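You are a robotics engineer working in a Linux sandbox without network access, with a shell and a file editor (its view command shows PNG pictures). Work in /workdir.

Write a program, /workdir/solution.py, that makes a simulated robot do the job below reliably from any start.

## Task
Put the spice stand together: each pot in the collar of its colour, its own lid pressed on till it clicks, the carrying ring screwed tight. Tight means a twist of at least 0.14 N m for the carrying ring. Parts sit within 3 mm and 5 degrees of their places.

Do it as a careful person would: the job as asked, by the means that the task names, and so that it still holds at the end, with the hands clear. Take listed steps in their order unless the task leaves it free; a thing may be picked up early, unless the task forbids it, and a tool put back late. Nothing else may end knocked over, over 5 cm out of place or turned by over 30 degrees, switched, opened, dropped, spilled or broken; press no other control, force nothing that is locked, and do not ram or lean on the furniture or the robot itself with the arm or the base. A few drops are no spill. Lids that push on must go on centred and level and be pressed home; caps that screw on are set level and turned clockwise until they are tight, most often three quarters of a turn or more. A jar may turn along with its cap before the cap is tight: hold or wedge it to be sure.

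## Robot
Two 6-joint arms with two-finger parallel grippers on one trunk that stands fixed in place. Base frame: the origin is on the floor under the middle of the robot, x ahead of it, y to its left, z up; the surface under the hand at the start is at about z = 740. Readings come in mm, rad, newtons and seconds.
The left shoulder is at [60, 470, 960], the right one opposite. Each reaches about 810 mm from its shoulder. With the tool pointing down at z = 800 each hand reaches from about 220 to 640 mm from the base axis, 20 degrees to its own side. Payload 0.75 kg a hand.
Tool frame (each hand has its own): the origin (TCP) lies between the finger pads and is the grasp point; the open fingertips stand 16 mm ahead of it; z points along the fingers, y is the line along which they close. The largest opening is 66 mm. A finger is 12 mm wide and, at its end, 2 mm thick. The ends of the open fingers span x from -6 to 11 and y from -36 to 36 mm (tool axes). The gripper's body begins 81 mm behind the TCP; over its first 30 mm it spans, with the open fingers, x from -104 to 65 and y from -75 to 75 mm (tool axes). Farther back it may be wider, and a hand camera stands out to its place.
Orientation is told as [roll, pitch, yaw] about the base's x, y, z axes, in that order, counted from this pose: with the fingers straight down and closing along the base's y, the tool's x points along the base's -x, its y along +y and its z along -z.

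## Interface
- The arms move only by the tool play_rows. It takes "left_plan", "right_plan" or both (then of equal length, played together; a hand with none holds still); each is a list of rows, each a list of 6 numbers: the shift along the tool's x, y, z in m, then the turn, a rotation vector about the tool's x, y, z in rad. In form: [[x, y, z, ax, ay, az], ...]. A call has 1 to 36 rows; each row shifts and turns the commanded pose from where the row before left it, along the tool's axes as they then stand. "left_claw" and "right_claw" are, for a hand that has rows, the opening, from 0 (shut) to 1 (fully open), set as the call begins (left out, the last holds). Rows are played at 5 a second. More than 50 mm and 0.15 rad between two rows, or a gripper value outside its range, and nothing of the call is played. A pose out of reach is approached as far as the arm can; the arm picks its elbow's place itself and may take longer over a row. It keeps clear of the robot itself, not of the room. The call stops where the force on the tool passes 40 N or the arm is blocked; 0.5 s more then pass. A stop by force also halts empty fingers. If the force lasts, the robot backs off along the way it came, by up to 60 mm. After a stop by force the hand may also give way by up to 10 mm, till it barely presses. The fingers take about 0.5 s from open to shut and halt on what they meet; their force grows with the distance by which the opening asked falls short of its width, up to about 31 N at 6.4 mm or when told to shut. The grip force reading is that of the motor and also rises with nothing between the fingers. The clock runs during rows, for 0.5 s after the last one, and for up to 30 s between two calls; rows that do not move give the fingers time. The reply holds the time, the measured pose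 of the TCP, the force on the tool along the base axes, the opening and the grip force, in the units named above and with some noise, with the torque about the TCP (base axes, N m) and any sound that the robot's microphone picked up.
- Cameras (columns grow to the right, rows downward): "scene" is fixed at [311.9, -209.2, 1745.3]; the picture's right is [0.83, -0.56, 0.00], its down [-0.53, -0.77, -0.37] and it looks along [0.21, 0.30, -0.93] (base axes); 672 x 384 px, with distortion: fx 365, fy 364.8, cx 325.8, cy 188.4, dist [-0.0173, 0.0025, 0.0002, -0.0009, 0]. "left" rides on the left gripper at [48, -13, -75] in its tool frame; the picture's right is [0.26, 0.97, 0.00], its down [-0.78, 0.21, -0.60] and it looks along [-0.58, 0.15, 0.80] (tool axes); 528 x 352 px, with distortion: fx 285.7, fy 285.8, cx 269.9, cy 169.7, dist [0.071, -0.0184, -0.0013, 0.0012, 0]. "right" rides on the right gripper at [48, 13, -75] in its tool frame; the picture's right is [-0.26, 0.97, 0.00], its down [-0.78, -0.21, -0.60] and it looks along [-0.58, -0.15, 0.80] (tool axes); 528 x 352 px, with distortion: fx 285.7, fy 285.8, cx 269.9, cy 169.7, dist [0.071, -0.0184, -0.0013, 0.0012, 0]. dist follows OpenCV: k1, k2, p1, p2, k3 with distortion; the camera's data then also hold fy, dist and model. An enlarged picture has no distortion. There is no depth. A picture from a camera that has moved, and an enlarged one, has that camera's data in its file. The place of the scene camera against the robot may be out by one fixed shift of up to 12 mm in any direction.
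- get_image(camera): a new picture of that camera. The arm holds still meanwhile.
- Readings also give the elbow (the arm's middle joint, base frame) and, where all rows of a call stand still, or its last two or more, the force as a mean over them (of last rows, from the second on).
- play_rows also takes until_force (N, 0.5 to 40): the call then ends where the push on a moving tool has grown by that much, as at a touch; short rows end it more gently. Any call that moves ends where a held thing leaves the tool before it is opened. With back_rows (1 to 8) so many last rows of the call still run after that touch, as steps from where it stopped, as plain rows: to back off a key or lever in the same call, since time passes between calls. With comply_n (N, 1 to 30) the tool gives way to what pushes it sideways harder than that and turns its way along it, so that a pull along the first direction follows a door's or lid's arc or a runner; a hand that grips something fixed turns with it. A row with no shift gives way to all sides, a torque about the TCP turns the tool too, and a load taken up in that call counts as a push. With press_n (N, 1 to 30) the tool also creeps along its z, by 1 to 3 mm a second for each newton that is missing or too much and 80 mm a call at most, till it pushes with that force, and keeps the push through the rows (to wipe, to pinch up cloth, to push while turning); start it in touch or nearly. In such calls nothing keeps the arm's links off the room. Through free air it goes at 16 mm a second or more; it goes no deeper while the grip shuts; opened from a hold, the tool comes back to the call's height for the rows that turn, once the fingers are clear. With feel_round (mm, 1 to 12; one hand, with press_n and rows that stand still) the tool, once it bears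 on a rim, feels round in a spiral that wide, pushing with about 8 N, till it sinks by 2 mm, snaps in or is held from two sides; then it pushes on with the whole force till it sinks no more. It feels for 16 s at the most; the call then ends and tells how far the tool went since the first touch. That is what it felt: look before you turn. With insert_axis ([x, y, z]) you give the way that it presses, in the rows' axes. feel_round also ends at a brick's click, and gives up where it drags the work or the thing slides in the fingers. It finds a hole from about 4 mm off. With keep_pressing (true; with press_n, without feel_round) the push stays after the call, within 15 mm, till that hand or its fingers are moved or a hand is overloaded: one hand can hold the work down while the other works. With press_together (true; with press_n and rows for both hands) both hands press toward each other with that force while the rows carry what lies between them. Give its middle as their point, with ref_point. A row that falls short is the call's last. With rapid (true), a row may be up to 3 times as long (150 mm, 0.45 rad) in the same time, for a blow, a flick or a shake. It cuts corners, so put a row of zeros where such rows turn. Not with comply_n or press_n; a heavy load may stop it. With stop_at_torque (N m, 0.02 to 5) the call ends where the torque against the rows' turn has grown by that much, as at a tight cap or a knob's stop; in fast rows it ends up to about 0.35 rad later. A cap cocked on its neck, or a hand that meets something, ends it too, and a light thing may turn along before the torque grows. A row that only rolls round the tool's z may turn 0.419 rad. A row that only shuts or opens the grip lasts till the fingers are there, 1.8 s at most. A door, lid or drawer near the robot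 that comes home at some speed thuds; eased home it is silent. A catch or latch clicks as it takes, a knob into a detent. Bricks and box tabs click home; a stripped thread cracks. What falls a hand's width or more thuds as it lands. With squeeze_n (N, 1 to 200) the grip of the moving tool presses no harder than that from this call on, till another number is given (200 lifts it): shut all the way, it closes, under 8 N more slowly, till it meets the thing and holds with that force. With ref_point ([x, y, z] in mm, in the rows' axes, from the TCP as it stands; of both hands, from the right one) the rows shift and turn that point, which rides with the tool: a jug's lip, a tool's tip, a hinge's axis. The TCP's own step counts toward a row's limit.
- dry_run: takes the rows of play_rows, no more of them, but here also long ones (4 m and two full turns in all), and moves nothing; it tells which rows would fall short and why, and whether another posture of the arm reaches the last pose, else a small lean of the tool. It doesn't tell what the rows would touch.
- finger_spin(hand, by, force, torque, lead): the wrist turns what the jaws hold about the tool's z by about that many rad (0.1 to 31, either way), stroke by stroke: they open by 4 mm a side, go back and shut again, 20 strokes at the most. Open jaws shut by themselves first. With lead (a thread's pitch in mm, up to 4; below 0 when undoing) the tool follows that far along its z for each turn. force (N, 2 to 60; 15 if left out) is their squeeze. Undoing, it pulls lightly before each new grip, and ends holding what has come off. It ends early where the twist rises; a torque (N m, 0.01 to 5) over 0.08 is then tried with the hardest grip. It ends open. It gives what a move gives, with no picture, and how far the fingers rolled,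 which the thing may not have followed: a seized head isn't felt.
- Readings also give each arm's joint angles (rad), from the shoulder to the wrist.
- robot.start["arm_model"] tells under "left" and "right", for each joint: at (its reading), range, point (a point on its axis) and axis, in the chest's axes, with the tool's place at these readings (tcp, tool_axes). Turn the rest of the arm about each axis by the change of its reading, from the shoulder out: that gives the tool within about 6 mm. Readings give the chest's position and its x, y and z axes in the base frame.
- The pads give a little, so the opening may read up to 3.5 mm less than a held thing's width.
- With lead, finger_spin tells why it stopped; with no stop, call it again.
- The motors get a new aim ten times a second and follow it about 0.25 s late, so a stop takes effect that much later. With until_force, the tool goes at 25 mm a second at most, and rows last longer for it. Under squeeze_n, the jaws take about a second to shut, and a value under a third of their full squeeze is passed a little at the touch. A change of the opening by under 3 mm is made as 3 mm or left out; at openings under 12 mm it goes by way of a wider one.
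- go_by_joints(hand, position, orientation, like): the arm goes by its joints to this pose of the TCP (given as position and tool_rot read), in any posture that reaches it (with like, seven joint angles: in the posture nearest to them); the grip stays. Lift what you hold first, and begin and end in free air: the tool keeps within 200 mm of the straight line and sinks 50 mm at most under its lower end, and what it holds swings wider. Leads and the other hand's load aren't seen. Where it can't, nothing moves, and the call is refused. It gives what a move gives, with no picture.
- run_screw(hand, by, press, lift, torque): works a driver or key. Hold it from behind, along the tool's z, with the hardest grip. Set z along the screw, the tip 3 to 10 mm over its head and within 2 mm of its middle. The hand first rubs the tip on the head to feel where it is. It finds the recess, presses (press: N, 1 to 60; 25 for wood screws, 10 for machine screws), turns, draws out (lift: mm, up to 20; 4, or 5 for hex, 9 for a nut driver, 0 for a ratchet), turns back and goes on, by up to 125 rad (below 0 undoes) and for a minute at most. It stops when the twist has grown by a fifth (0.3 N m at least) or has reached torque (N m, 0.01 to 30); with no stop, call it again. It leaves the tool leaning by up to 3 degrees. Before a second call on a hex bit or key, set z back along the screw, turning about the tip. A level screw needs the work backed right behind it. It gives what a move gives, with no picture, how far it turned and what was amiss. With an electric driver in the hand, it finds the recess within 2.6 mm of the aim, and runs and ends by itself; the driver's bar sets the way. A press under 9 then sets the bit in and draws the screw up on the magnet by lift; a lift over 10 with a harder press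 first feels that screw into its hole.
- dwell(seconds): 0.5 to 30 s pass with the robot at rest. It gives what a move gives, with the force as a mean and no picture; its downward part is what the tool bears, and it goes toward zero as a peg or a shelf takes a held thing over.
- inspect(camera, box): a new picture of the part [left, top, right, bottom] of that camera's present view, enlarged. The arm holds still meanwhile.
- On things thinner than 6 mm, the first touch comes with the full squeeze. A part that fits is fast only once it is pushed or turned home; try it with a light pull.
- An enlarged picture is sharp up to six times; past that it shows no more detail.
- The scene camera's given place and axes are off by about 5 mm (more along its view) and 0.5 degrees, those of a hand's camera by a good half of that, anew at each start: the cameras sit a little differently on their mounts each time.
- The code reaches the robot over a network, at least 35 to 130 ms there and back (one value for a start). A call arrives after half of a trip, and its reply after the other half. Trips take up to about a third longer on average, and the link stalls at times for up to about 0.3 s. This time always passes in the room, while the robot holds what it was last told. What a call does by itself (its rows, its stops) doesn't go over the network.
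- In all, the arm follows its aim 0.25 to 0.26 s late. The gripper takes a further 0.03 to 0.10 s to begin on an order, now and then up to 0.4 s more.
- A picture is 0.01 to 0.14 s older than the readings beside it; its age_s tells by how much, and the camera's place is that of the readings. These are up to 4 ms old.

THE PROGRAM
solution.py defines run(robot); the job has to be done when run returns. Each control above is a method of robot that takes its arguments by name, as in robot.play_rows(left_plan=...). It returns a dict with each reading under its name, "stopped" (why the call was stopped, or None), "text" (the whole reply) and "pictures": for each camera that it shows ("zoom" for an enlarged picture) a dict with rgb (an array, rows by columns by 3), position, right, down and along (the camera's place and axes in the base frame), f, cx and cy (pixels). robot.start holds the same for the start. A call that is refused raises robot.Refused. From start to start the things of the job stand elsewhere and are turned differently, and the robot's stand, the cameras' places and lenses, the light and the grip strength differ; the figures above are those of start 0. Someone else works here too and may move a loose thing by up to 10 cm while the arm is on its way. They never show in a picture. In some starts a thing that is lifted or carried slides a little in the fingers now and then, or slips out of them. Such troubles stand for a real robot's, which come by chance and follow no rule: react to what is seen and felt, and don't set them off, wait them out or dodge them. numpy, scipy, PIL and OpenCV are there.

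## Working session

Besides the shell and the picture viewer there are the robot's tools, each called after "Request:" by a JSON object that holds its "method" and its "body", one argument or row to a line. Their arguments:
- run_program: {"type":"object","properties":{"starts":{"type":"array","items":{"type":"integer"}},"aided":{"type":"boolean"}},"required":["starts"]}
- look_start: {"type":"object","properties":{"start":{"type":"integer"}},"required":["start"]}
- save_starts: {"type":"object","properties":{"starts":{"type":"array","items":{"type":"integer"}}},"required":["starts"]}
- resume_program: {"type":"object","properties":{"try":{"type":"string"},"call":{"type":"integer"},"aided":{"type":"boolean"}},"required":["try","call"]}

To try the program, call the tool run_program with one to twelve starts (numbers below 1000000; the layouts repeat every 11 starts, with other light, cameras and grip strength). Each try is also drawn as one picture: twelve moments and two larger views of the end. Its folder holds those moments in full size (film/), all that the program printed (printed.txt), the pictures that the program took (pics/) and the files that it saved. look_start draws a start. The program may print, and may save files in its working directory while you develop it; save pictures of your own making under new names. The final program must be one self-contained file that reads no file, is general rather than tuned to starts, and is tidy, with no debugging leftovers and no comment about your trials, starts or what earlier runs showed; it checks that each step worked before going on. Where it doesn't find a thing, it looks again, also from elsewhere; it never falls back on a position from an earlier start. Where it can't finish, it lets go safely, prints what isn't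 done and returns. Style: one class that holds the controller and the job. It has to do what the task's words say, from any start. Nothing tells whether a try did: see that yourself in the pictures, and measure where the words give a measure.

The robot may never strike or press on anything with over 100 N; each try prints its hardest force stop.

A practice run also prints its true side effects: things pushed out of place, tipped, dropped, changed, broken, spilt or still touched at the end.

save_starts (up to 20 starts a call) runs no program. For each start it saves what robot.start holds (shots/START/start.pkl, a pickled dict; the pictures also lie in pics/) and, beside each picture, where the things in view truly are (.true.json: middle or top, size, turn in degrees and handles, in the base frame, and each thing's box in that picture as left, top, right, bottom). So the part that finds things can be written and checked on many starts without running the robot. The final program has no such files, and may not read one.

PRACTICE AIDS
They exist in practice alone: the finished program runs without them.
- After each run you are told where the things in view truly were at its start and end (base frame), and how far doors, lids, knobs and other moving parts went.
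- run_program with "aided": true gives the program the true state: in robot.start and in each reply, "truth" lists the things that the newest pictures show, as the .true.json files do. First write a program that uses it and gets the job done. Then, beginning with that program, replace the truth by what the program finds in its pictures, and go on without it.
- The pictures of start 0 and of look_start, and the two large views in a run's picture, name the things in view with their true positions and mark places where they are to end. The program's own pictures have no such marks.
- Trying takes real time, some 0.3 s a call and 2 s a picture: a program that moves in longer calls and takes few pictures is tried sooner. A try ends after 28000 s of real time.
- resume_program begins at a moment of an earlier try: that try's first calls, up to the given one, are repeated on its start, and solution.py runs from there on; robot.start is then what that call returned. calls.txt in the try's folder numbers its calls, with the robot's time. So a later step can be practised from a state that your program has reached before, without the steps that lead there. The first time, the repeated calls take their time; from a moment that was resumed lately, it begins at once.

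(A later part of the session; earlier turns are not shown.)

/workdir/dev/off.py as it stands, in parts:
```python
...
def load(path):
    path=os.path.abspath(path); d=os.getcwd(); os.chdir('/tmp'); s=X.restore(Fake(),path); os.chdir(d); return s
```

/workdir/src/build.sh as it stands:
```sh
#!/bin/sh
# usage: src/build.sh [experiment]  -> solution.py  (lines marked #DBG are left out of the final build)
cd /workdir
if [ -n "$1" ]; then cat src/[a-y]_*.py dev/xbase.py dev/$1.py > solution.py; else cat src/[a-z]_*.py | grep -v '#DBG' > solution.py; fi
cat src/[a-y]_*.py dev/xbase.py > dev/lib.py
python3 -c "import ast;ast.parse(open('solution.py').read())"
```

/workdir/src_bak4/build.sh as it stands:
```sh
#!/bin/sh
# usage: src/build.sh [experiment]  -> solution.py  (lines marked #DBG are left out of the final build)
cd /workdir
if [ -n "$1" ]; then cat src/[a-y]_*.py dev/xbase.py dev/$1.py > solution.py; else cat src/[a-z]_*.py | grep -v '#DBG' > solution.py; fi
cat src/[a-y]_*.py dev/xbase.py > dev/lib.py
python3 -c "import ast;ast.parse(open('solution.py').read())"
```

```bash
cd /workdir && cat src/e_seat.py src/f_job.py src/z_run.py
```

```text
    # ------------------------------------------------------------ fitting the parts

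    def shake_stand(self, by=2.0):
        """Allows for the stand having been nudged."""
        self.loosen(self.stand, [by, by, 0, 0, 0, by / 60])

    def enter(self, hand, pose):
        """Lowers the held part past the rim of its seat, in the turn that `pose` has; False if it won't go."""
        hold = self.held[hand]
        rim, facing = RIMS[hold.thing.kind], turn(*rotation_vector(pose))

        def above(height, aside=(0, 0)):
            seat = carry(self.stand.pose @ self.seat_of(hold.thing), ORIGIN)
            return shift(*(seat + (*aside, height))) @ facing @ inv(hold.pose)

        def look(reach):
            return self.holding(hand) and self.sight(hand, self.stand, reach) and self.check_hold(hand)

        self.shake_stand()
        if not (self.travel(hand, above(LIFT)) and look(20)):
            return False
        for aside in ((0, 0), (0, 0), (1.3, 0), (-1.3, 0), (0, 1.3), (0, -1.3)):
            self.glide(hand, above(rim + 14), pace=15, rest=2)
            self.shake_stand(1.0)
            if not look(6):
                return False
            foot = hold.pose[:3, 3]
            self.settle(hand, above(rim + 4, aside), 0.6, 2.5, foot)
            self.note("hover", hand, above(0))  #DBG
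            if self.stopped():
                return False
            self.glide(hand, above(rim - 5, aside), free=False, pace=4)
            for _ in range(5):
                miss = difference(above(0, aside), self.tool(hand), foot)
                self.note("down", hand, above(0))  #DBG
                if -miss[2] < max(rim - 3, 4.5) or "snap" in self.sounds or not self.holding(hand):
                    return self.holding(hand)
                self.edge_over(hand, np.r_[np.clip(0.7 * miss[:2], -1.5, 1.5), -1])
        return False

    def set_in(self, hand):
        """Lowers the pot until it stands on its collar's floor."""
        tool = self.tool(hand)
        height = carry(inv(self.stand.pose) @ tool, self.held[hand].pose[:3, 3])[2] - COLLAR_FLOOR
        self.glide(hand, shift(z=-height - 3) @ tool, free=False, pace=5)
        return True

    def press_on(self, hand):
        """Presses the lid down ever harder, keeping it over its pot's middle, until it clicks."""
        hold = self.held[hand]
        seat = carry(self.stand.pose @ self.seat_of(hold.thing), ORIGIN)
        for _ in range(14):
            miss = (seat - carry(self.tool(hand) @ hold.pose, ORIGIN))[:2]
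            self.note("press", hand, self.stand.pose @ self.seat_of(hold.thing) @ inv(hold.pose))  #DBG
            if "snap" in self.sounds or self.borne(hand) > 32 or norm(miss) > 6:
                break
            self.press(hand, 3.5 if norm(miss) < 3 else 0, np.clip(0.7 * miss, -2, 2))
        self.anchor(hand)
        return "snap" in self.sounds

    def twist(self, hand):
        """The clockwise torque with which the wrist turns."""
        return self.reading[hand + "_moment"][2]

    def screw(self, hand):
        """Turns the ring clockwise, stroke by stroke, until it bears well over the torque that counts as tight."""
        self.stroke(hand)
        for _ in range(12):
            if not self.regrip(hand):
                return False
            if not self.stroke(hand) and self.tighten(hand):
                return True
        return False

    def stroke(self, hand):
        """Presses lightly and turns the wrist clockwise to its end; False if the torque rose on the way."""
        self.press(hand, 10 - max(self.borne(hand), 0))
        free = self.drive(hand, [np.r_[self.aim[hand][:5], WRIST_TURN]], stop_at_torque=0.15)
        self.note("stroke", hand, self.stand.pose @ shift(z=BOSS_TOP) @ inv(self.held[hand].pose))  #DBG
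        return free and self.twist(hand) < 0.15

    def tighten(self, hand):
        """Turns on in small steps as far as the wrist goes; True once the torque holds at rest."""
        self.press(hand, 10 - max(self.borne(hand), 0))
        while self.aim[hand][5] < WRIST_TURN + 0.1 and self.holding(hand):
            self.drive(hand, [self.aim[hand] + np.r_[np.zeros(5), 0.04 if self.twist(hand) > 0.1 else 0.08]], rest=2)
            self.note("tighten", hand, self.tool(hand))  #DBG
            if self.twist(hand) > TIGHT_READING:
                self.drive(hand, [np.r_[self.aim[hand][:5], self.joints(hand)[5]]])
                return True
        return False

    def regrip(self, hand):
        """Lets go of the ring, turns the wrist back and takes the ring's loop by its flat sides."""
        hold = self.held[hand]
        seat = shift(z=BOSS_TOP + 1.5) @ turn(z=heading((inv(self.stand.pose) @ self.tool(hand) @ hold.pose)[:3, 0]))
        self.wait(hand, 3, opening=WRENCH_GRIP.opening)
        self.press(hand, -10)
        grasps = seat @ SYMMETRY["ring"] @ grasp_poses(WRENCH_GRIP)[0]
        rolls = self.solve(hand, self.stand.pose @ grasps)[:, 5]
        if not np.isfinite(rolls).all():
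            return False
        choice = np.where(rolls > -WRIST_TURN, rolls, np.inf).argmin()
        self.drive(hand, [np.r_[self.aim[hand][:5], rolls[choice]]], rest=2)
        self.shake_stand()
        self.sight(hand, self.stand, 8)
        self.settle(hand, self.stand.pose @ grasps[choice], 1.2, 2)
        self.wait(hand, 4, opening=0)
        hold.pose, hold.grip = inv(self.tool(hand)) @ self.stand.pose @ seat, WRENCH_GRIP
        return self.holding(hand) and self.opening(hand) < 12

    def in_place(self, thing, high=0.0):
        """Whether a part's pose is that of its seat, or up to `high` mm above it."""
        seat = inv(self.stand.pose) @ thing.pose
        miss = seat[:3, 3] - self.seat_of(thing)[:3, 3]
        return norm(miss[:2]) < 3.5 and -3.5 < miss[2] < 3 + high and tilt_of(seat) < 5 * DEG

    def assign_seat(self, thing, seat):
        """Counts a part as a piece of the stand from now on, or, with None, no longer."""
        thing.seat = seat
        self.stand.shape = loaded(STAND, [(other.shape, other.seat[:3, 3]) for other in self.seated() if other.kind != "ring"])
        self.ride()

    def confirm(self, hand, thing):
        """Looks whether a part sits in its place."""
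        facing = turn(z=heading((inv(self.stand.pose) @ thing.pose)[:3, 0]))
        for swing in (None, 0, 30):
            if swing is not None:
                self.face(hand, carry(self.stand.pose, self.seat_of(thing)[:3, 3]), 200, swing * DEG, swing * DEG)
            self.shake_stand()
            self.suppose(thing, self.stand.pose @ self.seat_of(thing) @ facing)
            if self.sight(hand, self.stand, 10) and self.sight(hand, thing, 8):
                seat = inv(self.stand.pose) @ thing.pose
                self.note("seat %s %s %.1f" % (thing.kind, seat[:3, 3] - self.seat_of(thing)[:3, 3], tilt_of(seat) / DEG), hand, self.tool(hand))  #DBG
                if self.in_place(thing):
                    self.assign_seat(thing, shift(z=self.seat_of(thing)[2, 3] - seat[2, 3]) @ levelled(seat))
                    return True
        thing.checked = False
        return False

    def audit(self):
        """Looks whether the fitted parts still sit in their places; a lid in its place vouches for its pot."""
        hand, fitted = nearer_hand(self.stand.pose[:3, 3]), self.seated()
        if not self.visit(hand, self.stand):
            return False
        for thing in reversed(fitted):
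            if thing.kind != "pot" or not any(other.kind == "lid" and other.colour == thing.colour for other in self.seated()):
                self.assign_seat(thing, None)
                self.confirm(hand, thing)
        return len(self.seated()) == len(fitted)

    def advance(self, thing, aside=False):
        """Takes a part and fits it, or else puts it where it can be taken on from."""
        if self.in_place(thing) and (thing.fast or thing.kind == "pot"):
            hand = nearer_hand(self.stand.pose[:3, 3])
            return self.visit(hand, self.stand) and self.confirm(hand, thing)
        hand = self.take(thing)
        if hand is None:
            return False
        self.sounds = ""
        self.sort_colours()
        if aside or thing.kind != "ring" or not self.in_place(thing, 4):
            thing.fast = False
            placing = self.lift(hand) and self.best_placing(hand, aside)
            if not placing:
                return False
            if not placing.is_seat:
                return self.put_down(hand, placing.pose)
            if not self.enter(hand, placing.pose):
                return False
        fitted = {"pot": self.set_in, "lid": self.press_on, "ring": self.screw}[thing.kind](hand)
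        self.let_go(hand)
        thing.fast = fitted or "snap" in self.sounds
        return thing.fast and self.confirm(hand, thing)

    # ------------------------------------------------------------ finding things

    def charts(self, zoom, places=()):
        """Yields top views with their cameras: the scene camera's, then the hands' from one place after another."""
        for other_way in (False, True):
            self.clear_view(other_way)
            yield "scene", self.chart("scene", zoom)
        for point in [*places, *SWEEP]:
            hand = nearer_hand(point)
            self.take_turn(hand)
            if self.face(hand, np.array([*point[:2], BOARD_Z]), 330):
                yield hand, self.chart(hand, 1.9)

    def chart(self, camera, zoom):
        """A top view of as much of the work area as a camera takes in, with spots to search round."""
        lens, pose = self.lens[camera], self.camera_now(camera)
        pitch = max(30.0, 0.06 * (pose[2, 3] - BOARD_Z))
        pixels, tile = project(lens, carry(inv(pose), grid(pitch))), lens.size / zoom
        inside = ((pixels > -15) & (pixels < lens.size + 15)).all(axis=1)
        corners = np.array(list(product(np.linspace(0, 1, int(np.ceil(zoom))), repeat=2))) * (lens.size - tile)
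        views = [self.view(camera, np.r_[corner, corner + tile]) for corner in corners
                 if (np.abs(pixels[inside] - corner - tile / 2) < tile / 2).all(axis=1).any()]
        chart = chart_of(views, pose, grid(pitch))
        chart.spots, chart.pitch = grid(pitch)[inside], pitch
        return chart

    def find_stand(self):
        for camera, chart in self.charts(1.9):
            guesses = attitudes(ATTITUDES["stand"], heading(self.stand.pose[:3, 0]))
            fit = strongest(scan(chart, self.stand.shape, guesses, chart.spots, 2), chart.told)
            if fit and fit.score > 0.35:
                self.suppose(self.stand, chart.told @ fit.seen)
                if self.sight(camera, self.stand, 15):
                    return True
        return False

    def candidates(self, chart, shape, on_stand):
        """What may be a loose part of this shape, on top of the stand or beside it; each with its weight."""
        off_middle = norm((chart.spots - self.stand.pose[:3, 3])[:, :2], axis=1)
        if on_stand:
            spots, tilts = chart.spots[off_middle < 91 + chart.pitch] + 20 * UP, ATTITUDES[shape.name] + PROPPED[shape.name]
        else:
            spots, tilts = chart.spots[off_middle > 91 - chart.pitch / 2], ATTITUDES[shape.name]
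        found = []
        for fit in scan(chart, shape, attitudes(tilts), spots, 18, 15 if on_stand else 1.5):
            pose = chart.told @ fit.seen
            middle = carry(pose, shape.middle)
            if (fit.score > 0.35 and fit.evidence > 30 and middle[0] < self.back_line
                    and (on_stand or norm((middle - self.stand.pose[:3, 3])[:2]) > 100)):
                weight = fit.evidence * min(fit.score / 0.5, 1) * (0.75 if on_stand else 1)
                found.append(SimpleNamespace(shape=shape, pose=pose, middle=middle, weight=weight))
        return found

    def unchecked(self):
        return [thing for thing in self.loose() if not thing.checked]

    def follow_up(self, candidates, least):
        """Gives the likeliest candidates to the unchecked parts and looks at them from near by; True if all are there."""
        sought = self.unchecked()
        for thing in sought:
            thing.found, thing.tints[:] = False, 0
        weights = np.array([candidate.weight * 0.4 ** self.misses(candidate.shape, candidate.middle) for candidate in candidates])
        for candidate in [candidates[k] for k in np.argsort(-weights) if weights[k] > least]:
            takers = [thing for thing in sought if thing.shape is candidate.shape and not thing.found]
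            rivals = [thing for thing in self.standing_about() if thing.seat is None or thing.shape is candidate.shape
                      or thing.kind == "lid" and candidate.shape is POT]
            if takers and all(norm((candidate.middle - carry(rival.pose, rival.pivot))[:2]) > 36 for rival in rivals):
                self.suppose(takers[0], candidate.pose)
                takers[0].found = True
        for thing in sorted(sought, key=lambda thing: thing.pose[1, 3]):
            thing.found = thing.found and self.visit(nearer_hand(thing.pose[:3, 3]), thing)
        return not self.unchecked()

    def still_there(self, chart, thing):
        fits = search(chart, thing.shape, [inv(chart.told) @ thing.pose], 12, 0, doubt=(30, 30, 3, 0.03, 0.03, 0.03))
        return max(fit.score for fit in fits) > LEAST_SCORE + 0.05

    def survey(self):
        """Finds the loose parts that are not, or no longer, where they were last checked; True if it finds them all."""
        lost, candidates = [thing.pose[:3, 3] for thing in self.unchecked() if thing.colour], []
        for index, (_, chart) in enumerate(self.charts(3.8, lost[:2])):
            chart.known = known_edges(chart, self.stand.shape, inv(chart.told) @ self.stand.pose)
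            for thing in self.loose() if index == 0 else ():
                thing.checked = thing.checked and self.still_there(chart, thing)
            for on_stand in (False, True):
                for shape in (POT, LID, RING):
                    if any(thing.shape is shape for thing in self.unchecked()):
                        candidates += self.candidates(chart, shape, on_stand)
                if self.follow_up(candidates, PLAIN_EVIDENCE):
                    return True
        return any(self.follow_up(candidates, 0) for _ in range(6))

    def rummage(self, thing):
        """Looks from near by all over the stand for a part that the top views have not shown."""
        for site in [ORIGIN, *circle(56, 0, 8)]:
            self.suppose(thing, self.stand.pose @ shift(*(site + 28 * UP)))
            thing.found = self.visit(nearer_hand(self.stand.pose[:3, 3]), thing, 1 if site.any() else 3)
            if thing.found:
                break
        return thing.found

    def take_stock(self):
        """Looks afresh where the stand and all loose parts are."""
        self.clear_view()
        if self.locate("scene", self.stand) or self.find_stand():
            self.survey()
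        self.sort_colours()

    def sort_colours(self):
        self.collar_colours = colours_of(self.stand.tints, COLOURS)
        white = self.stand.tints[self.collar_colours.index("white")]
        for kind in ("pot", "lid"):
            things = [thing for thing in self.loose() if thing.kind == kind]
            used = [thing.colour for thing in self.seated() if thing.kind == kind]
            if things:
                colours = colours_of(np.vstack([thing.tints for thing in things]), [c for c in COLOURS if c not in used], white)
                for thing, colour in zip(things, colours):
                    thing.colour = colour

    # ------------------------------------------------------------ moving the stand

    def blockers(self, goal):
        """The loose parts that the stand would touch on its way to a point."""
        way = np.linspace(self.stand.pose[:2, 3], goal[:2], 12)
        return [thing for thing in self.loose() if thing.found and not self.on_stand(thing)
                and cdist(carry(thing.pose, thing.shape.hull)[:, :2], way).min() < 98]

    def far_off(self):
        return min(norm((self.stand.pose[:3, 3] - SHOULDER[hand])[:2]) for hand in HANDS) > WORKING_REACH + 5

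    def draw_near(self):
        """Takes one step toward having the stand where a hand can work on it from straight above."""
        here = self.stand.pose[:3, 3]
        hand = nearer_hand(here)
        bearings = heading(here - SHOULDER[hand]) + np.linspace(-0.2, 0.2, 41)
        goals = [np.r_[SHOULDER[hand][:2] + WORKING_REACH * np.array([np.cos(a), np.sin(a)]), here[2]] for a in bearings]
        goal = min(goals, key=lambda goal: norm(goal - here) + 300 * len(self.blockers(goal))
                   + 30 * max(abs(goal[0] - self.home[0, 3] + 20) - 45, 0))
        if self.blockers(goal):
            return self.advance(self.blockers(goal)[0], aside=True)
        if self.grip(self.stand, [hand]) is None:
            return False
        way, start = goal - self.stand.pose[:3, 3], self.tool(hand)
        self.glide(hand, shift(*way[:2] / np.ceil(norm(way) / 40)) @ start, free=False, pace=12)
        self.stand.pose = shift(*difference(self.tool(hand), start)[:2]) @ self.stand.pose
        self.ride()
        self.let_go(hand, STUD_GRIP.opening)
        return self.locate(hand, self.stand)

    def put_back(self):
        """Pushes the stand toward where it stood, by its rim and with both open fingers."""
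        hand = nearer_hand(self.stand.pose[:3, 3])
        if not self.visit(hand, self.stand):
            return False
        way = (self.home - self.stand.pose)[:3, 3] * (1, 1, 0)
        facing = turn(z=heading(way)) @ turn(y=-22 * DEG) @ FINGERS_DOWN @ shift(*-FINGERTIP)
        start, end = (shift(*(at - gap * unit(way) + 4 * UP)) @ facing
                      for at, gap in ((self.stand.pose[:3, 3], 105), (self.home[:3, 3], 98)))
        if self.blockers(self.home[:3, 3]) or not np.isfinite(self.strain(hand, np.array([start, end]))).all():
            return False
        if not self.travel(hand, shift(z=40) @ start):
            return False
        self.settle(hand, start, 3, 1.5)
        for stroke in np.linspace(start, end, int(norm(way) / 25) + 2)[1:]:
            self.glide(hand, stroke, pace=8)
        self.stand.pose = shift(*(way - 10 * unit(way))) @ self.stand.pose
        self.ride()
        self.glide(hand, shift(*(10 * UP - 20 * unit(way))) @ end, rest=0)
        self.glide(hand, shift(*(70 * UP - 25 * unit(way))) @ end)
        return self.visit(hand, self.stand)

    # ------------------------------------------------------------ the job

    def on_stand(self, thing):
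        return norm((carry(thing.pose, thing.pivot) - self.stand.pose[:3, 3])[:2]) < 100

    def next_part(self):
        """Pots come first, then their lids, then the ring; among like parts, one that is in the others' way."""
        ready = [thing for thing in self.loose() if thing.failures < MOST_FAILURES
                 and (thing.kind != "lid" or self.pot_under(thing))]
        return min(ready, default=None, key=lambda thing: (list(RIMS).index(thing.kind), not thing.found,
                                                           not self.on_stand(thing), thing.failures))

    def assemble(self):
        """Works on one part after another, and takes stock anew whenever a step has gone wrong."""
        in_doubt = True
        for _ in range(80):
            self.step_done()  #DBG
            if in_doubt:
                self.take_stock()
            thing = self.next_part()
            if thing is None:
                return
            if self.far_off() and self.stand.failures < MOST_FAILURES:
                thing, done = self.stand, self.draw_near()
            else:
                done = (thing.found or self.rummage(thing)) and self.advance(thing)
            in_doubt = not done
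            if in_doubt:
                thing.failures += 1
                self.unload()
                if thing.failures == 2 and self.seated():
                    self.audit()

    def strayed(self):
        return norm((self.stand.pose - self.home)[:2, 3])

    def work(self):
        for hand in HANDS:
            self.anchor(hand)
        if self.find_stand():
            self.back_line = self.stand.pose[0, 3] + 178
            self.calibrate("left")
            self.calibrate("right")
            self.home = self.stand.pose.copy()
            self.finish()

    def finish(self):
        for _ in range(3):
            self.assemble()
            for _ in range(3):
                if self.strayed() > 35 and not self.put_back():
                    self.take_stock()
            if self.audit():
                break

    def run(self):
        try:
            self.work()
        except self.robot.Refused as refusal:
            print("The robot refused a move:", refusal)
            self.unload()
        for hand in HANDS:
            self.park(hand)
        undone = [" ".join(filter(None, (thing.colour, thing.kind))) for thing in self.loose()]
        print("Not in place: " + ", ".join(undone) if undone else "The spice stand is put together.")


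def run(robot):
    SpiceStandJob(robot).run()
```

```bash
cd /workdir && sed -n 125,205p src/c_ctrl.py; cat dev/x11.py dev/x12.py dev/xbase.py dev/t21.py dev/t22.py
```

```text
        """A thing is `found` once its pose is roughly known, and `checked` once a hand's camera has seen it there.

        A part is `fast` once it has been pushed or turned home, and has a `seat` once it was seen to sit there.
        """
        return self.unknown(np.zeros(6), shape=shape, kind=shape.name, pivot=shape.middle, found=False, checked=False,
                            colour=None, tints=np.zeros((len(shape.paints), 4)), fast=False, seat=None, failures=0)

    def suppose(self, thing, pose):
        """Starts a thing's pose afresh; one that is nearly upright is taken to stand level."""
        if thing is self.stand:
            thing.pose = shift(*pose[:2, 3], BOARD_Z) @ turn(z=heading(pose[:3, 0]))
            self.doubt(thing, [40, 40, 0.3, 0.001, 0.001, 0.3])
        elif tilt_of(pose) < LEVEL:
            thing.pose = levelled(pose, thing.pivot)
            self.doubt(thing, [40, 40, 8, 0.004, 0.004, 0.3])
        else:
            thing.pose = pose
            self.doubt(thing, [40, 40, 8, 0.3, 0.3, 0.3])

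    def joints(self, hand):
        return np.delete(self.reading[hand + "_joint angles"], 2) * JOINT_SIGN[hand]

    def told_tool(self, hand):
        return pose_from_reading(self.reading[hand + "_position"], self.reading[hand + "_tool_rot"])

    def corrected(self, hand, told):
        q = self.joints(hand)
        return self.base[hand].pose @ forward(hand, q + self.offsets[hand].angles) @ inv(forward(hand, q)) @ told

    def tool(self, hand):
        return self.corrected(hand, self.told_tool(hand))

    def camera_pose(self, view):
        told = view.told if view.camera == "scene" else self.corrected(view.camera, view.told)
        return told @ self.mount[view.camera].pose

    def camera_now(self, camera):
        return self.camera_pose(self.lens[camera]) if camera == "scene" else self.tool(camera) @ self.camera_on_hand(camera)

    def camera_on_hand(self, hand):
        return self.told_mount[hand] @ self.mount[hand].pose

    def solve(self, hand, tool):
        """The joint readings at which the tool truly has this pose."""
        return inverse(hand, inv(self.base[hand].pose) @ tool) - self.offsets[hand].angles

    def filter_update(self, residual, information, gate=np.inf):
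        """An iterated Kalman step; residual() gives the misfit and its slopes against the unknowns.

        Returns False, and changes nothing, if the misfit is more than `gate` standard deviations.
        """
        total = np.zeros(len(self.spread))
        for iteration in range(3):
            misfit, blocks = residual()
            slopes = np.zeros((6, len(total)))
            for entry, block in blocks:
                slopes[:, entry.rows] = block
            weight = information @ inv(np.eye(6) + slopes @ self.spread @ slopes.T @ information)
            if iteration == 0: self.surprise = np.sqrt(abs(misfit @ weight @ misfit))  #DBG
            if iteration == 0 and misfit @ weight @ misfit > gate ** 2:
                return False
            gain = self.spread @ slopes.T @ weight
            step = -gain @ (misfit - slopes @ total) - total
            total += step
            for entry in self.unknowns:
                if entry.angles is None:
                    entry.pose = nudge(entry.pose, step[entry.rows], entry.pivot)
                else:
                    entry.angles = entry.angles + step[entry.rows]
        self.spread = self.spread - gain @ slopes @ self.spread
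        self.spread = (self.spread + self.spread.T) / 2
        return True

    def learn(self, view, thing, fit):
        """Takes in a sighting of a resting thing, which may have moved; False if the sighting makes no sense."""
        hand, mount = view.camera, self.mount[view.camera]
        if hand in HANDS:
            travel = min(1.0, np.sqrt(norm(self.joints(hand) - self.last_looked[hand])))
            self.loosen(self.base[hand], travel * np.array([0.5] * 3 + [0] * 3))
            self.loosen(self.offsets[hand], travel * np.array([0.02, 0.05, 0.05, 0.08, 0.08, 0.03]) * DEG)
            self.last_looked[hand] = self.joints(hand)

class Y(X):
    """drops things on purpose, to test the recovery"""
    def play(s,hand,rows,opening=None,**o):
        if not hasattr(s,'rng'): s.rng=np.random.default_rng(int(abs(s.robot.start['left_position'][0]*10+s.robot.start['right_position'][1]*777))+SEED); s.dropped={}
        fr=sys._getframe(1); st=[]
        while fr: st.append(fr.f_code.co_name); fr=fr.f_back
        if hand in s.held and s.holding(hand) and opening is None and len(rows)>3 and not o and 'unload' not in st:
            th=s.held[hand].thing; P=s.tool(hand)@s.held[hand].pose
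            w=PROB[th.kind]*(1 if 'enter' in st and 'travel' in st else .3 if 'enter' in st and 'settle' not in st and P[2,3]>s.stand.pose[2,3]+s.seat_of(th)[2,3]+25 else .12 if 'lift' in st or 'travel' in st else 0)
            if s.dropped.get(id(th),0)<1 and s.rng.random()<w:
                s.dropped[id(th)]=1; n=len(rows); k=int(s.rng.integers(max(n-7,0),n-2)) if 'travel' in st else int(s.rng.integers(0,n-2))
                rows=np.array(rows); a=s.rng.normal(size=2)*.004
                if k: super().play(hand,rows[:k])
                super().play(hand,[rows[k]+np.r_[a,0,0,0,0],rows[k+1]-np.r_[a,0,0,0,0]],opening=s.opening(hand)+14)
                s.wait(hand,2); s.wait(hand,4,opening=0); s.anchor(hand); s.call('get_image',camera='scene')
                t=next((t for k2,t in s.truth.items() if k2 in TN and TN[k2][0] is th.shape and TN[k2][1]==th.colour),None)
                s.p('DROP',nm(th),'#%d'%s.n,'rel',np.array(t['centre'])-s.stand.pose[:3,3],'tilt',t['tilt'],loud=True)
                return False
        return super().play(hand,rows,opening,**o)
    def candidates(s,chart,shape,on):
        if s.n>50 and not hasattr(chart,'saved'):
            chart.saved=1; pickle.dump(dict(view={k:v for k,v in vars(chart).items() if k not in('tones','maps','known','rgb')}|{'rgb':cv2.imencode('.jpg',chart.rgb,[1,97])[1]},truth=dict(s.truth),stand=(s.stand.shape,s.stand.pose),sought=[nm(t) for t in s.loose() if not t.checked]),open('chart%03d.pkl'%s.n,'wb'))
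        return super().candidates(chart,shape,on)
SEED=3; PROB=dict(pot=.18,lid=.22,ring=.45)
def run(robot):
    s=Y(robot)
    try: s.run()
    finally: s.save()

CASES=['037_start1/state204','037_start5/state609','037_start10/state598','037_start14/state476']
def run(robot):
    ss=[X.restore(robot,'/workdir/runs/%s.pkl'%c) for c in CASES]
    k=int(np.argmin([sum(norm(s.aim[h]-s.joints(h)) for h in HANDS) for s in ss])); print(CASES[k])
    s=X.restore(robot,'/workdir/runs/%s.pkl'%CASES[k]); s.work=s.finish
    try: s.run()
    finally: s.save()

import pickle,time,sys
np.set_printoptions(precision=1,suppress=True,linewidth=250)
TN={'round spice stand':(STAND,None),'carrying ring':(RING,None)}
for c in COLOURS: TN[c+' spice pot']=(POT,c); TN[c+' pot lid']=(LID,c)
def truth_pose(t,shape):
    T=shift(*t['centre'])@turn(z=t['yaw']*DEG)
    if shape is RING: T=T@turn(x=t['tilt']*DEG)
    return T@shift(*-shape.middle)
def nm(t): return (t.colour+' ' if t.colour else '')+t.kind
class X(SpiceStandJob):
    def __init__(s,robot):
        super().__init__(robot); s.truth={t['name']:t for t in robot.start.get('truth',[])}; s.log=[]; s.verbose=False; s.n=0; s.n0=0; s.jl=open('joints.txt','w'); s.dl=open('detail.txt','w')
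    def p(s,*a,loud=False):
        print(*a,file=s.dl,flush=True)
        if loud or s.verbose: print(*a)
    def call(s,control,**a):
        r=super().call(control,**a); s.n+=1
        if control not in('inspect','get_image'):
            h=a.get('hand') or ('left' if 'left_plan' in a else 'right'); fr=sys._getframe(1); st=[]
            while fr and fr.f_code.co_name!='run': st.append(fr.f_code.co_name); fr=fr.f_back
            with np.printoptions(precision=3): s.jl.write('%d %.1f %s %s aim %s q %s'%(s.n,s.reading['time'],h[0],'<'.join(x for x in st if x not in('play','drive','follow'))[:40],s.aim[h],s.joints(h)))
            s.jl.write(' p %s F %s M %s w %.1f\n'%(s.tool(h)[:3,3],s.force(h),np.array(s.reading[h+'_moment'])*100,s.opening(h))); s.jl.flush()
        for t in r.get('truth') or []: s.truth[t['name']]=t
        extra=[l for l in r['text'].split('\n') if l and not l.startswith(('time','left_','right_','chest','truth','stops so far','hardest press')) and 'joints allow' not in l ]
        if (extra and control not in('get_image','inspect')) or r.get('stopped'):
            t=str([e[:110] for e in extra]); s.p('   !!',s.n,control,s.reading['time'],t,loud=not any(k in t for k in('snap','torque')))
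        return r
    def trace(s,view,thing,fit):
        if fit is None: s.p('   no fit'); return
        shape=thing.shape if thing else finger_shape(s.opening(view.camera))
        im=view.rgb[:,:,::-1].copy(); P,_=visible_outline(view,shape,fit.seen,2.5)
        for u in project(view,carry(fit.seen,P)) if len(P) else []: cv2.circle(im,(int(u[0]*16),int(u[1]*16)),14,(255,0,255),-1,cv2.LINE_AA,4)
        n=len(s.log); name=nm(thing) if thing else 'fingers'; who=sys._getframe(2).f_code.co_name; who=sys._getframe(1).f_code.co_name[5:]+'<'+who
        cv2.putText(im,'%s %.2f e%.0f'%(name,fit.score,fit.evidence),(70,18),0,.6,(0,255,255),2); cv2.imwrite('t%03d.jpg'%n,im)
        held=thing is not None and view.camera in s.held and s.held[view.camera].thing is thing
        was=None if thing is None else s.camera_pose(view)@inv(s.camera_on_hand(view.camera))@s.held[view.camera].pose if held else thing.pose
        s.log.append(dict(name=name,who=who,view={k:v for k,v in vars(view).items() if k not in('tones','maps','known')},seen=fit.seen,score=fit.score,ev=fit.evidence,cam=s.camera_pose(view),was=was,opening=s.opening(view.camera) if view.camera in HANDS else 0,truth=dict(s.truth)))
        d=difference(s.camera_pose(view)@fit.seen,was,thing.pivot) if thing else difference(fit.seen,inv(s.camera_on_hand(view.camera)))
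        s.p('   t%d #%d %s %s %s %.2f e%.0f'%(n,s.n,view.camera[0],who,name,fit.score,fit.evidence),d[:3],'tilt %.1f'%(tilt_of(s.camera_pose(view)@fit.seen)/DEG),loud=False)
    def checkpoint(s):
        class P(pickle.Pickler):
            def persistent_id(p,o): return next((k for k,v in globals().items() if v is o and (k.endswith('_GRIP') or k in('POT','LID','RING','STAND'))),None) if isinstance(o,(Grip,SimpleNamespace)) else None
        P(open('state%d.pkl'%s.n,'wb')).dump({k:v for k,v in vars(s).items() if k not in('robot','log','jl','dl','reading') and not callable(v)}|{'lens':{c:SimpleNamespace(**{k:v for k,v in vars(l).items() if k not in('rgb','tones')}) for c,l in s.lens.items()}}); s.p('checkpoint',s.n)
    @classmethod
    def restore(c,robot,path):
        class U(pickle.Unpickler):
            def persistent_load(p,k): return globals()[k]
        s=c.__new__(c); vars(s).update(U(open(path,'rb')).load()); s.robot=robot; s.reading=robot.start; s.log=[]; s.jl=open('joints.txt','w'); s.dl=open('detail.txt','w'); return s
    def save(s):
        for l in s.log: l['view']['rgb']=cv2.imencode('.jpg',l['view']['rgb'],[1,97])[1] if l['view']['rgb'].ndim==3 else l['view']['rgb']
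        pickle.dump(s.log,open('log.pkl','wb'))
    def force(s,h): return np.array(s.reading[h+'_wrist_force'])
    def learn(s,view,thing,fit):
        p=thing.pose; ok=super().learn(view,thing,fit); d=difference(thing.pose,p,thing.pivot)
        if s.surprise>3.5 or not ok: s.p('      surprise %.1f'%s.surprise,ok,nm(thing),d[:3],d[3:]/DEG,loud=not ok)
        return ok
    def grip(s,th,hands=HANDS):
        g=super().grip(th,hands)
        if g: d=difference(s.tool(g.hand),th.pose@g.local,FINGERTIP); s.p('gripped',nm(th),g.hand,next(k[:-5] for k,v in globals().items() if v is g.grip),'at %.0f'%(tilt_of(th.pose)/DEG),'cost %.1f tilt %.0f'%(g.cost,180-tilt_of(s.tool(g.hand))/DEG),'w',s.opening(g.hand),'miss',d[:3],d[3:]/DEG,'F',s.force(g.hand),'call',s.n)
        else: s.p('NO GRIP',nm(th),s.n)
        return g
    def note(s,t,h,goal):
        d=difference(s.tool(h),goal,s.held[h].pose[:3,3] if h in s.held else ORIGIN); s.p('  ',t,d[:3],'F',s.force(h),'Mz',s.twist(h),'w',s.opening(h),'snap' if 'snap' in s.sounds else '',s.n)
    def calibrate(s,h):
        ok=super().calibrate(h); s.p('cal',h,ok,s.offsets[h].angles/DEG,s.base[h].pose[:3,3],s.mount[h].pose[:3,3],loud=not ok); return ok
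    def step_done(s): s.wait('left',1); s.checkpoint()
    def advance(s,th,aside=False):
        n=s.n; ok=super().advance(th,aside); s.p('ADV',nm(th),'ok' if ok else 'FAILED','seated' if th.seat is not None else '','#%d'%n,'%.0f'%s.reading['time'],loud=not ok and th.failures in(1,5)); return ok
    def survey(s):
        s.fu=[]; super().survey(); s.p('SURVEY','#%d'%s.n,'rounds',len(s.fu),'visited',sum(s.fu,[]) if any(t.colour for t in s.parts) else len(sum(s.fu,[])),'lost:',[nm(t) for t in s.loose() if not t.found],loud=not all(t.found for t in s.parts))
    def follow_up(s,c,least):
        s.vis=[]; ok=super().follow_up(c,least); s.fu.append(s.vis); del s.vis; return ok
    def visit(s,h,th,looks=None):
        at=carry(th.pose,th.pivot).round().astype(int).tolist(); ok=super().visit(h,th,looks)
        if hasattr(s,'vis'): s.vis.append(th.kind[0]+('+' if ok else '-')); s.p('   visited',th.kind,at,ok)
        return ok
    def candidates(s,chart,shape,on):
        t0=time.process_time(); c=super().candidates(chart,shape,on); s.p('   cand',shape.name,on,'%.0fs'%(time.process_time()-t0),[(round(k.weight),k.middle.round().tolist(),round(tilt_of(k.pose)/DEG)) for k in sorted(c,key=lambda k:-k.weight)[:6]]); return c
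    def chart(s,camera,zoom):
        c=super().chart(camera,zoom); cv2.imwrite('chart%03d.jpg'%s.n,c.rgb[:,:,::-1]); return c
    def take_stock(s):
        super().take_stock()
        s.p('collars',s.collar_colours,(s.stand.tints[:,:3]/s.stand.tints[:,3:]*100).round().tolist())
        for t in s.loose(): s.p('   ',nm(t),t.found,carry(t.pose,t.pivot),'tilt %.0f'%(tilt_of(t.pose)/DEG),(t.tints[:,:3]/(t.tints[:,3:]+1e-9)*100).round(),t.tints[:,3])
    def rummage(s,th):
        ok=super().rummage(th); s.p('RUMMAGE',nm(th),ok,carry(th.pose,th.pivot)-s.stand.pose[:3,3],round(tilt_of(th.pose)/DEG),s.n,loud=th.failures<3); return ok
    def audit(s):
        ok=super().audit(); s.p('AUDIT',ok,s.n,loud=not ok); return ok
    def put_back(s):
        ok=super().put_back(); s.p('BACK',ok,(s.stand.pose-s.home)[:2,3],loud=not ok); return ok
def load_view(l):
    v=SimpleNamespace(**l['view'])
    if v.rgb.ndim<3: v.rgb=cv2.imdecode(v.rgb,1)
    v.screen=getattr(v,'screen',None); v.known=None
    if v.screen: sc=v.screen; v.screen=None; v.known=known_edges(v,sc[0],inv(sc[1])); v.screen=sc
    pass; v.tones=np.log(cv2.GaussianBlur(v.rgb.astype(np.float32),(0,0),0.6)+30); v.maps={}; return v
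def drawfit(v,shape,seen,k=1,gap=2.5):
    im=cv2.resize(v.rgb[:,:,::-1],None,fx=k,fy=k,interpolation=cv2.INTER_CUBIC); P,_=visible_outline(v,shape,seen,gap)
    for u in (project(v,carry(seen,P))+.5)*k-.5: cv2.circle(im,(int(u[0]*16),int(u[1]*16)),12,(255,0,255),-1,cv2.LINE_AA,4)
    return im
import sys,importlib,os,glob,pickle
L=importlib.import_module(sys.argv[1]); globals().update(vars(L)); which=sys.argv[1]
class Fake:
    class Refused(Exception): pass
    start={}
names={v:k[:-5] for k,v in vars(L).items() if k.endswith('_GRIP')}
os.chdir('/tmp'); out={}
for f in sorted(glob.glob('/workdir/runs/038_*/state*.pkl')+glob.glob('/workdir/runs/044_*/state*.pkl')+glob.glob('/workdir/runs/046_*/state*.pkl')):
    s=X.restore(Fake(),f); th=s.next_part() if s.collar_colours else None
    if th is None or not th.found or not th.checked or s.held: continue
    if s.far_off():
        th=s.stand
    g=s.best_grasp(th); r=[nm(th),carry(th.pose,th.pivot).round().tolist()]
    if g is None: r+=[None]
    else:
        r+=[g.hand,names[g.grip],round(g.cost,1)]
        if th is not s.stand:
            s.held[g.hand]=SimpleNamespace(thing=th,pose=inv(g.local),grip=g.grip); p=s.best_placing(g.hand)
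            r+=[p and p.is_seat,p and round(180-tilt_of(p.pose@g.local)/DEG),p and round(float(s.solve(g.hand,p.pose@g.local)[2]),2)]
    out[f[14:]]=r
pickle.dump(out,open('/tmp/plans_%s.pkl'%which,'wb'))
import pickle
a,b=(pickle.load(open('/tmp/plans_%s.pkl'%w,'rb')) for w in('lib_old','lib'))
print(len(a))
for k in a:
    x,y=a[k],b[k]
    if x[2:4]!=y[2:4] or x[5:6]!=y[5:6] or (x[2] and abs(x[4]-y[4])>1.5): print(k,x[:2],[str(v) for v in x[2:]],'->',[str(v) for v in y[2:]])
import numpy as np
for p in (a,b): print(np.percentile([r[7] for r in p.values() if len(r)>7 and r[5]],[0,5,25,50]),np.percentile([r[6] for r in p.values() if len(r)>7 and r[5]],[50,75,95,100]))
print(sorted(r[7] for r in b.values() if len(r)>7 and r[5] and r[0]=='ring'))
```

```bash
cd /workdir && ls -la dev/lib*.py && diff <(cat src_bak4/[a-y]_*.py) <(cat src/[a-y]_*.py); src/build.sh x9; cp final_v1.py solution.py; cat src_bak4/[a-y]_*.py dev/xbase.py > dev/lib_old.py; cd dev; nproc; (time python3 t21.py lib) 2>&1 | tail -5 & (time python3 t21.py lib_old) 2>&1 | tail -5; wait; python3 t22.py
```

```text
-rw-r--r-- 1 agent agent 104074 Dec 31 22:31 dev/lib.py
-rw-r--r-- 1 agent agent 103087 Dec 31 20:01 dev/lib_old.py
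97c97,98
< PLATE_FRONT, PLATE_TOP = 195.0, 855.0
---
> PLATE_FRONT, PLATE_TOP = 175.0, 838.0
> OUTWARD_SWING = 0.4
581c582
< LEAST_SCORE, GOOD_SCORE, PLAIN_EVIDENCE = 0.45, 0.6, 80.0
---
> LEAST_SCORE, GOOD_SCORE, PLAIN_EVIDENCE, LEAST_MERIT = 0.45, 0.6, 80.0, 28.0
584c585
< WORK_AREA = ((195, 780), (-540, 600))
---
> WORK_AREA, WALL_LINE = ((195, 780), (-540, 600)), 625.0
595a597
> RIM_GRIP = Grip((0, -20, 5.5), 7, 21, (0, 30), (60, 75, 90, 105, 120))
609c611
< MAKESHIFT_GRIPS = {"pot": (WALL_GRIP, END_GRIP), "lid": (EDGE_GRIP,), "stand": (),
---
> MAKESHIFT_GRIPS = {"pot": (WALL_GRIP, END_GRIP), "lid": (EDGE_GRIP, RIM_GRIP), "stand": (),
986,989c988,991
<         for shape, pose in others:
<             corners = carry(to_camera @ pose, shape.hull)
<             if corners[:, 2].min() > 10:
<                 view.covers.append((corners, norm(corners.mean(axis=0))))
---
>         hulls = [carry(to_camera @ pose, shape.hull) for shape, pose in others]
>         plate = list(product((PLATE_FRONT - 60, PLATE_FRONT), thing.pose[1, 3] + np.array([-70, 70]), [PLATE_TOP]))
>         covers = [(corners, norm(corners.mean(axis=0))) for corners in hulls] + [(carry(to_camera, plate), 0)]
>         view.covers += [cover for cover in covers if cover[0][:, 2].min() > 10]
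994c996
<         A thorough look tries every attitude if those give no good fit, and asks more of a fit in the stand's clutter.
---
>         A thorough look tries every attitude if those give no good fit, and therefore asks more of a fit.
1006c1008,1010
<         if fit is None or fit.score < LEAST_SCORE + 0.1 * (thorough and self.on_stand(thing)) or not self.learn(view, thing, fit):
---
>         if fit is None or fit.score < LEAST_SCORE + 0.1 * (thorough and self.on_stand(thing)):
>             return False
>         if thorough and fit.score * fit.evidence < LEAST_MERIT or not self.learn(view, thing, fit):
1066c1070
<         """The least distance from a list of points to the obstacles, the leaflet and the robot's base plate."""
---
>         """The least distance from a list of points to the obstacles, the leaflet, the wall and the robot's base plate."""
1068c1072,1073
<         room = np.minimum(self.back_line + 0.5 * (z - TABLE_Z) - x, np.maximum(x - PLATE_FRONT, z - PLATE_TOP))
---
>         room = np.min([self.back_line + 0.5 * (z - TABLE_Z) - x, WALL_LINE - y,
>                        np.maximum(x - PLATE_FRONT - 4, z - PLATE_TOP - 15)], axis=0)
1078c1083,1084
<         return np.where((margin >= 0).all(axis=-1), strain, np.inf)
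---
>         outward = q[..., 0] * np.sign(SHOULDER[hand][1])
>         return np.where((margin >= 0).all(axis=-1) & (outward < OUTWARD_SWING), strain, np.inf)
2

real	2m50.273s
user	2m46.135s
sys	0m2.383s

real	2m52.723s
user	2m47.811s
sys	0m3.958s
348
044_start135/state814.pkl ['ring', [328.0, -5.0, 750.0]] ['left', 'STEM', '26.8', 'False', '50', '1.74'] -> ['left', 'STEM', '24.5', 'False', '50', '1.74']
[0.68   0.7335 0.81   0.86  ] [ 5.   25.   43.25 50.  ]
[0.68   0.7335 0.81   0.86  ] [ 5.   25.   43.25 50.  ]
[0.77, 0.78, 0.78, 0.78, 0.79, 0.79, 0.79, 0.8, 0.8, 0.8, 0.8, 0.81, 0.82, 0.83, 0.83, 0.83, 0.84, 0.84, 0.84, 0.84, 0.84, 0.85, 0.85, 0.85, 0.85, 0.86, 0.86, 0.87, 0.88, 0.88]
```

```bash
cd /workdir && cat dev/t25.py | head -40; cat dev/off.py; python3 - <<'E'
import glob,json,numpy as np
for d in sorted(glob.glob('shots/*'),key=lambda s:int(s.split('/')[1]))[:22]:
    f=glob.glob(d+'/pics/*scene*.true.json')
    if not f: continue
    t=json.load(open(f[0])); t=t if isinstance(t,list) else t.get('things',t)
    P=np.array([x['centre'] for x in t if 'centre' in x and ('pot' in x['name'] or 'ring' in x['name'])])
    print(d,P.min(0),P.max(0),[ (x['name'],x.get('centre')) for x in t if 'stand' in x['name']])
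E
```

```text
from off import *
import glob
names={v:k[:-5] for k,v in vars(lib).items() if k.endswith('_GRIP')}
def quick(s,th):
    src=s.berth(th,th.pose@SYMMETRY[th.kind],GRIPS[th.kind]+MAKESHIFT_GRIPS[th.kind])
    return sorted((round(float(c.min()),1),h[0],names[g]) for (h,g),c in src.costs.items() if np.isfinite(c.min()))
if __name__=='__main__':
    for f in ('050_start224/state602','050_start229/state448','050_start229/state545'):
        fs=sorted(glob.glob('../runs/%s/state*.pkl'%f.split('/')[0]),key=lambda p:int(p.split('state')[-1][:-4])); n=int(f.split('state')[1])
        s=load(next(p for p in fs if int(p.split('state')[-1][:-4])>=n))
        for th in s.loose():
            if th.kind=='lid' and tilt_of(th.pose)>.5: print(f,nm(th),carry(th.pose,th.pivot),round(tilt_of(th.pose)/DEG),quick(s,th))
    s=load('../runs/046_start202/state454.pkl')
    for t in s.loose(): t.found=False
    for k,tilt in ((0,0),(0,90),(0,180),(4,0),(4,134),(8,0),(8,95.4)):
        th=s.parts[k]; s.assign_seat(th,None) if th.seat is not None else 0; line=''
        for gap in (0,15,40):
            ok=n=0
            for y in range(-450,520,120):
                for yaw in range(0,360,60) if tilt%180 else (0,):
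                    A=turn(z=(yaw+y)*DEG)@turn(x=tilt*DEG); c=carry(A,th.shape.hull); th.pose=shift(175+gap-c[:,0].min(),y,740-c[:,2].min())@A; th.found=True
                    ok+=bool(quick(s,th)); n+=1
            line+=' gap %d: %d/%d'%(gap,ok,n)
        th.found=False; print(th.kind,tilt,line)
from lib import *
import lib,os
class Fake:
    class Refused(Exception): pass
    def __init__(s): s.start={}
def load(path):
    path=os.path.abspath(path); d=os.getcwd(); os.chdir('/tmp'); s=X.restore(Fake(),path); os.chdir(d); return s
shots/0 [ 409. -230.  759.] [673. 455. 769.] [('round spice stand', [537.0, 129.0, 766.0])]
shots/1 [ 410. -298.  758.] [661. 398. 769.] [('round spice stand', [546.0, 77.0, 766.0])]
shots/2 [ 423. -309.  759.] [680. 395. 769.] [('round spice stand', [536.0, 113.0, 766.0])]
shots/3 [ 412. -224.  757.] [700. 376. 769.] [('round spice stand', [560.0, 33.0, 766.0])]
shots/4 [ 430. -292.  759.] [690. 297. 769.] [('round spice stand', [560.0, 25.0, 766.0])]
shots/5 [ 404. -349.  759.] [672. 352. 769.] [('round spice stand', [543.0, 13.0, 766.0])]
shots/6 [ 419. -322.  754.] [672. 415. 769.] [('round spice stand', [560.0, 75.0, 766.0])]
shots/7 [ 428. -373.  759.] [609. 306. 769.] [('round spice stand', [551.0, 22.0, 766.0])]
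shots/8 [ 401. -282.  759.] [638. 285. 769.] [('round spice stand', [537.0, 50.0, 766.0])]
shots/9 [ 414. -286.  759.] [622. 421. 769.] [('round spice stand', [552.0, 100.0, 766.0])]
shots/10 [ 422. -219.  759.] [685. 461. 769.] [('round spice stand', [539.0, 115.0, 766.0])]
shots/11 [ 409. -230.  759.] [673. 455. 769.] [('round spice stand', [537.0, 129.0, 766.0])]
shots/12 [ 410. -298.  758.] [661. 397. 769.] [('round spice stand', [546.0, 77.0, 766.0])]
shots/13 [ 423. -309.  759.] [680. 395. 769.] [('round spice stand', [536.0, 113.0, 766.0])]
shots/14 [ 412. -224.  757.] [700. 376. 769.] [('round spice stand', [560.0, 33.0, 766.0])]
shots/15 [ 430. -292.  759.] [690. 297. 769.] [('round spice stand', [560.0, 25.0, 766.0])]
shots/16 [ 404. -349.  759.] [672. 352. 769.] [('round spice stand', [543.0, 13.0, 766.0])]
shots/17 [ 419. -322.  754.] [672. 415. 769.] [('round spice stand', [560.0, 75.0, 766.0])]
shots/18 [ 428. -373.  759.] [608. 306. 769.] [('round spice stand', [551.0, 22.0, 766.0])]
shots/19 [ 401. -282.  759.] [638. 285. 769.] [('round spice stand', [537.0, 50.0, 766.0])]
shots/130 [ 414. -285.  759.] [621. 421. 769.] [('round spice stand', [552.0, 100.0, 766.0])]
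shots/131 [ 422. -218.  759.] [685. 461. 769.] [('round spice stand', [539.0, 115.0, 766.0])]
```

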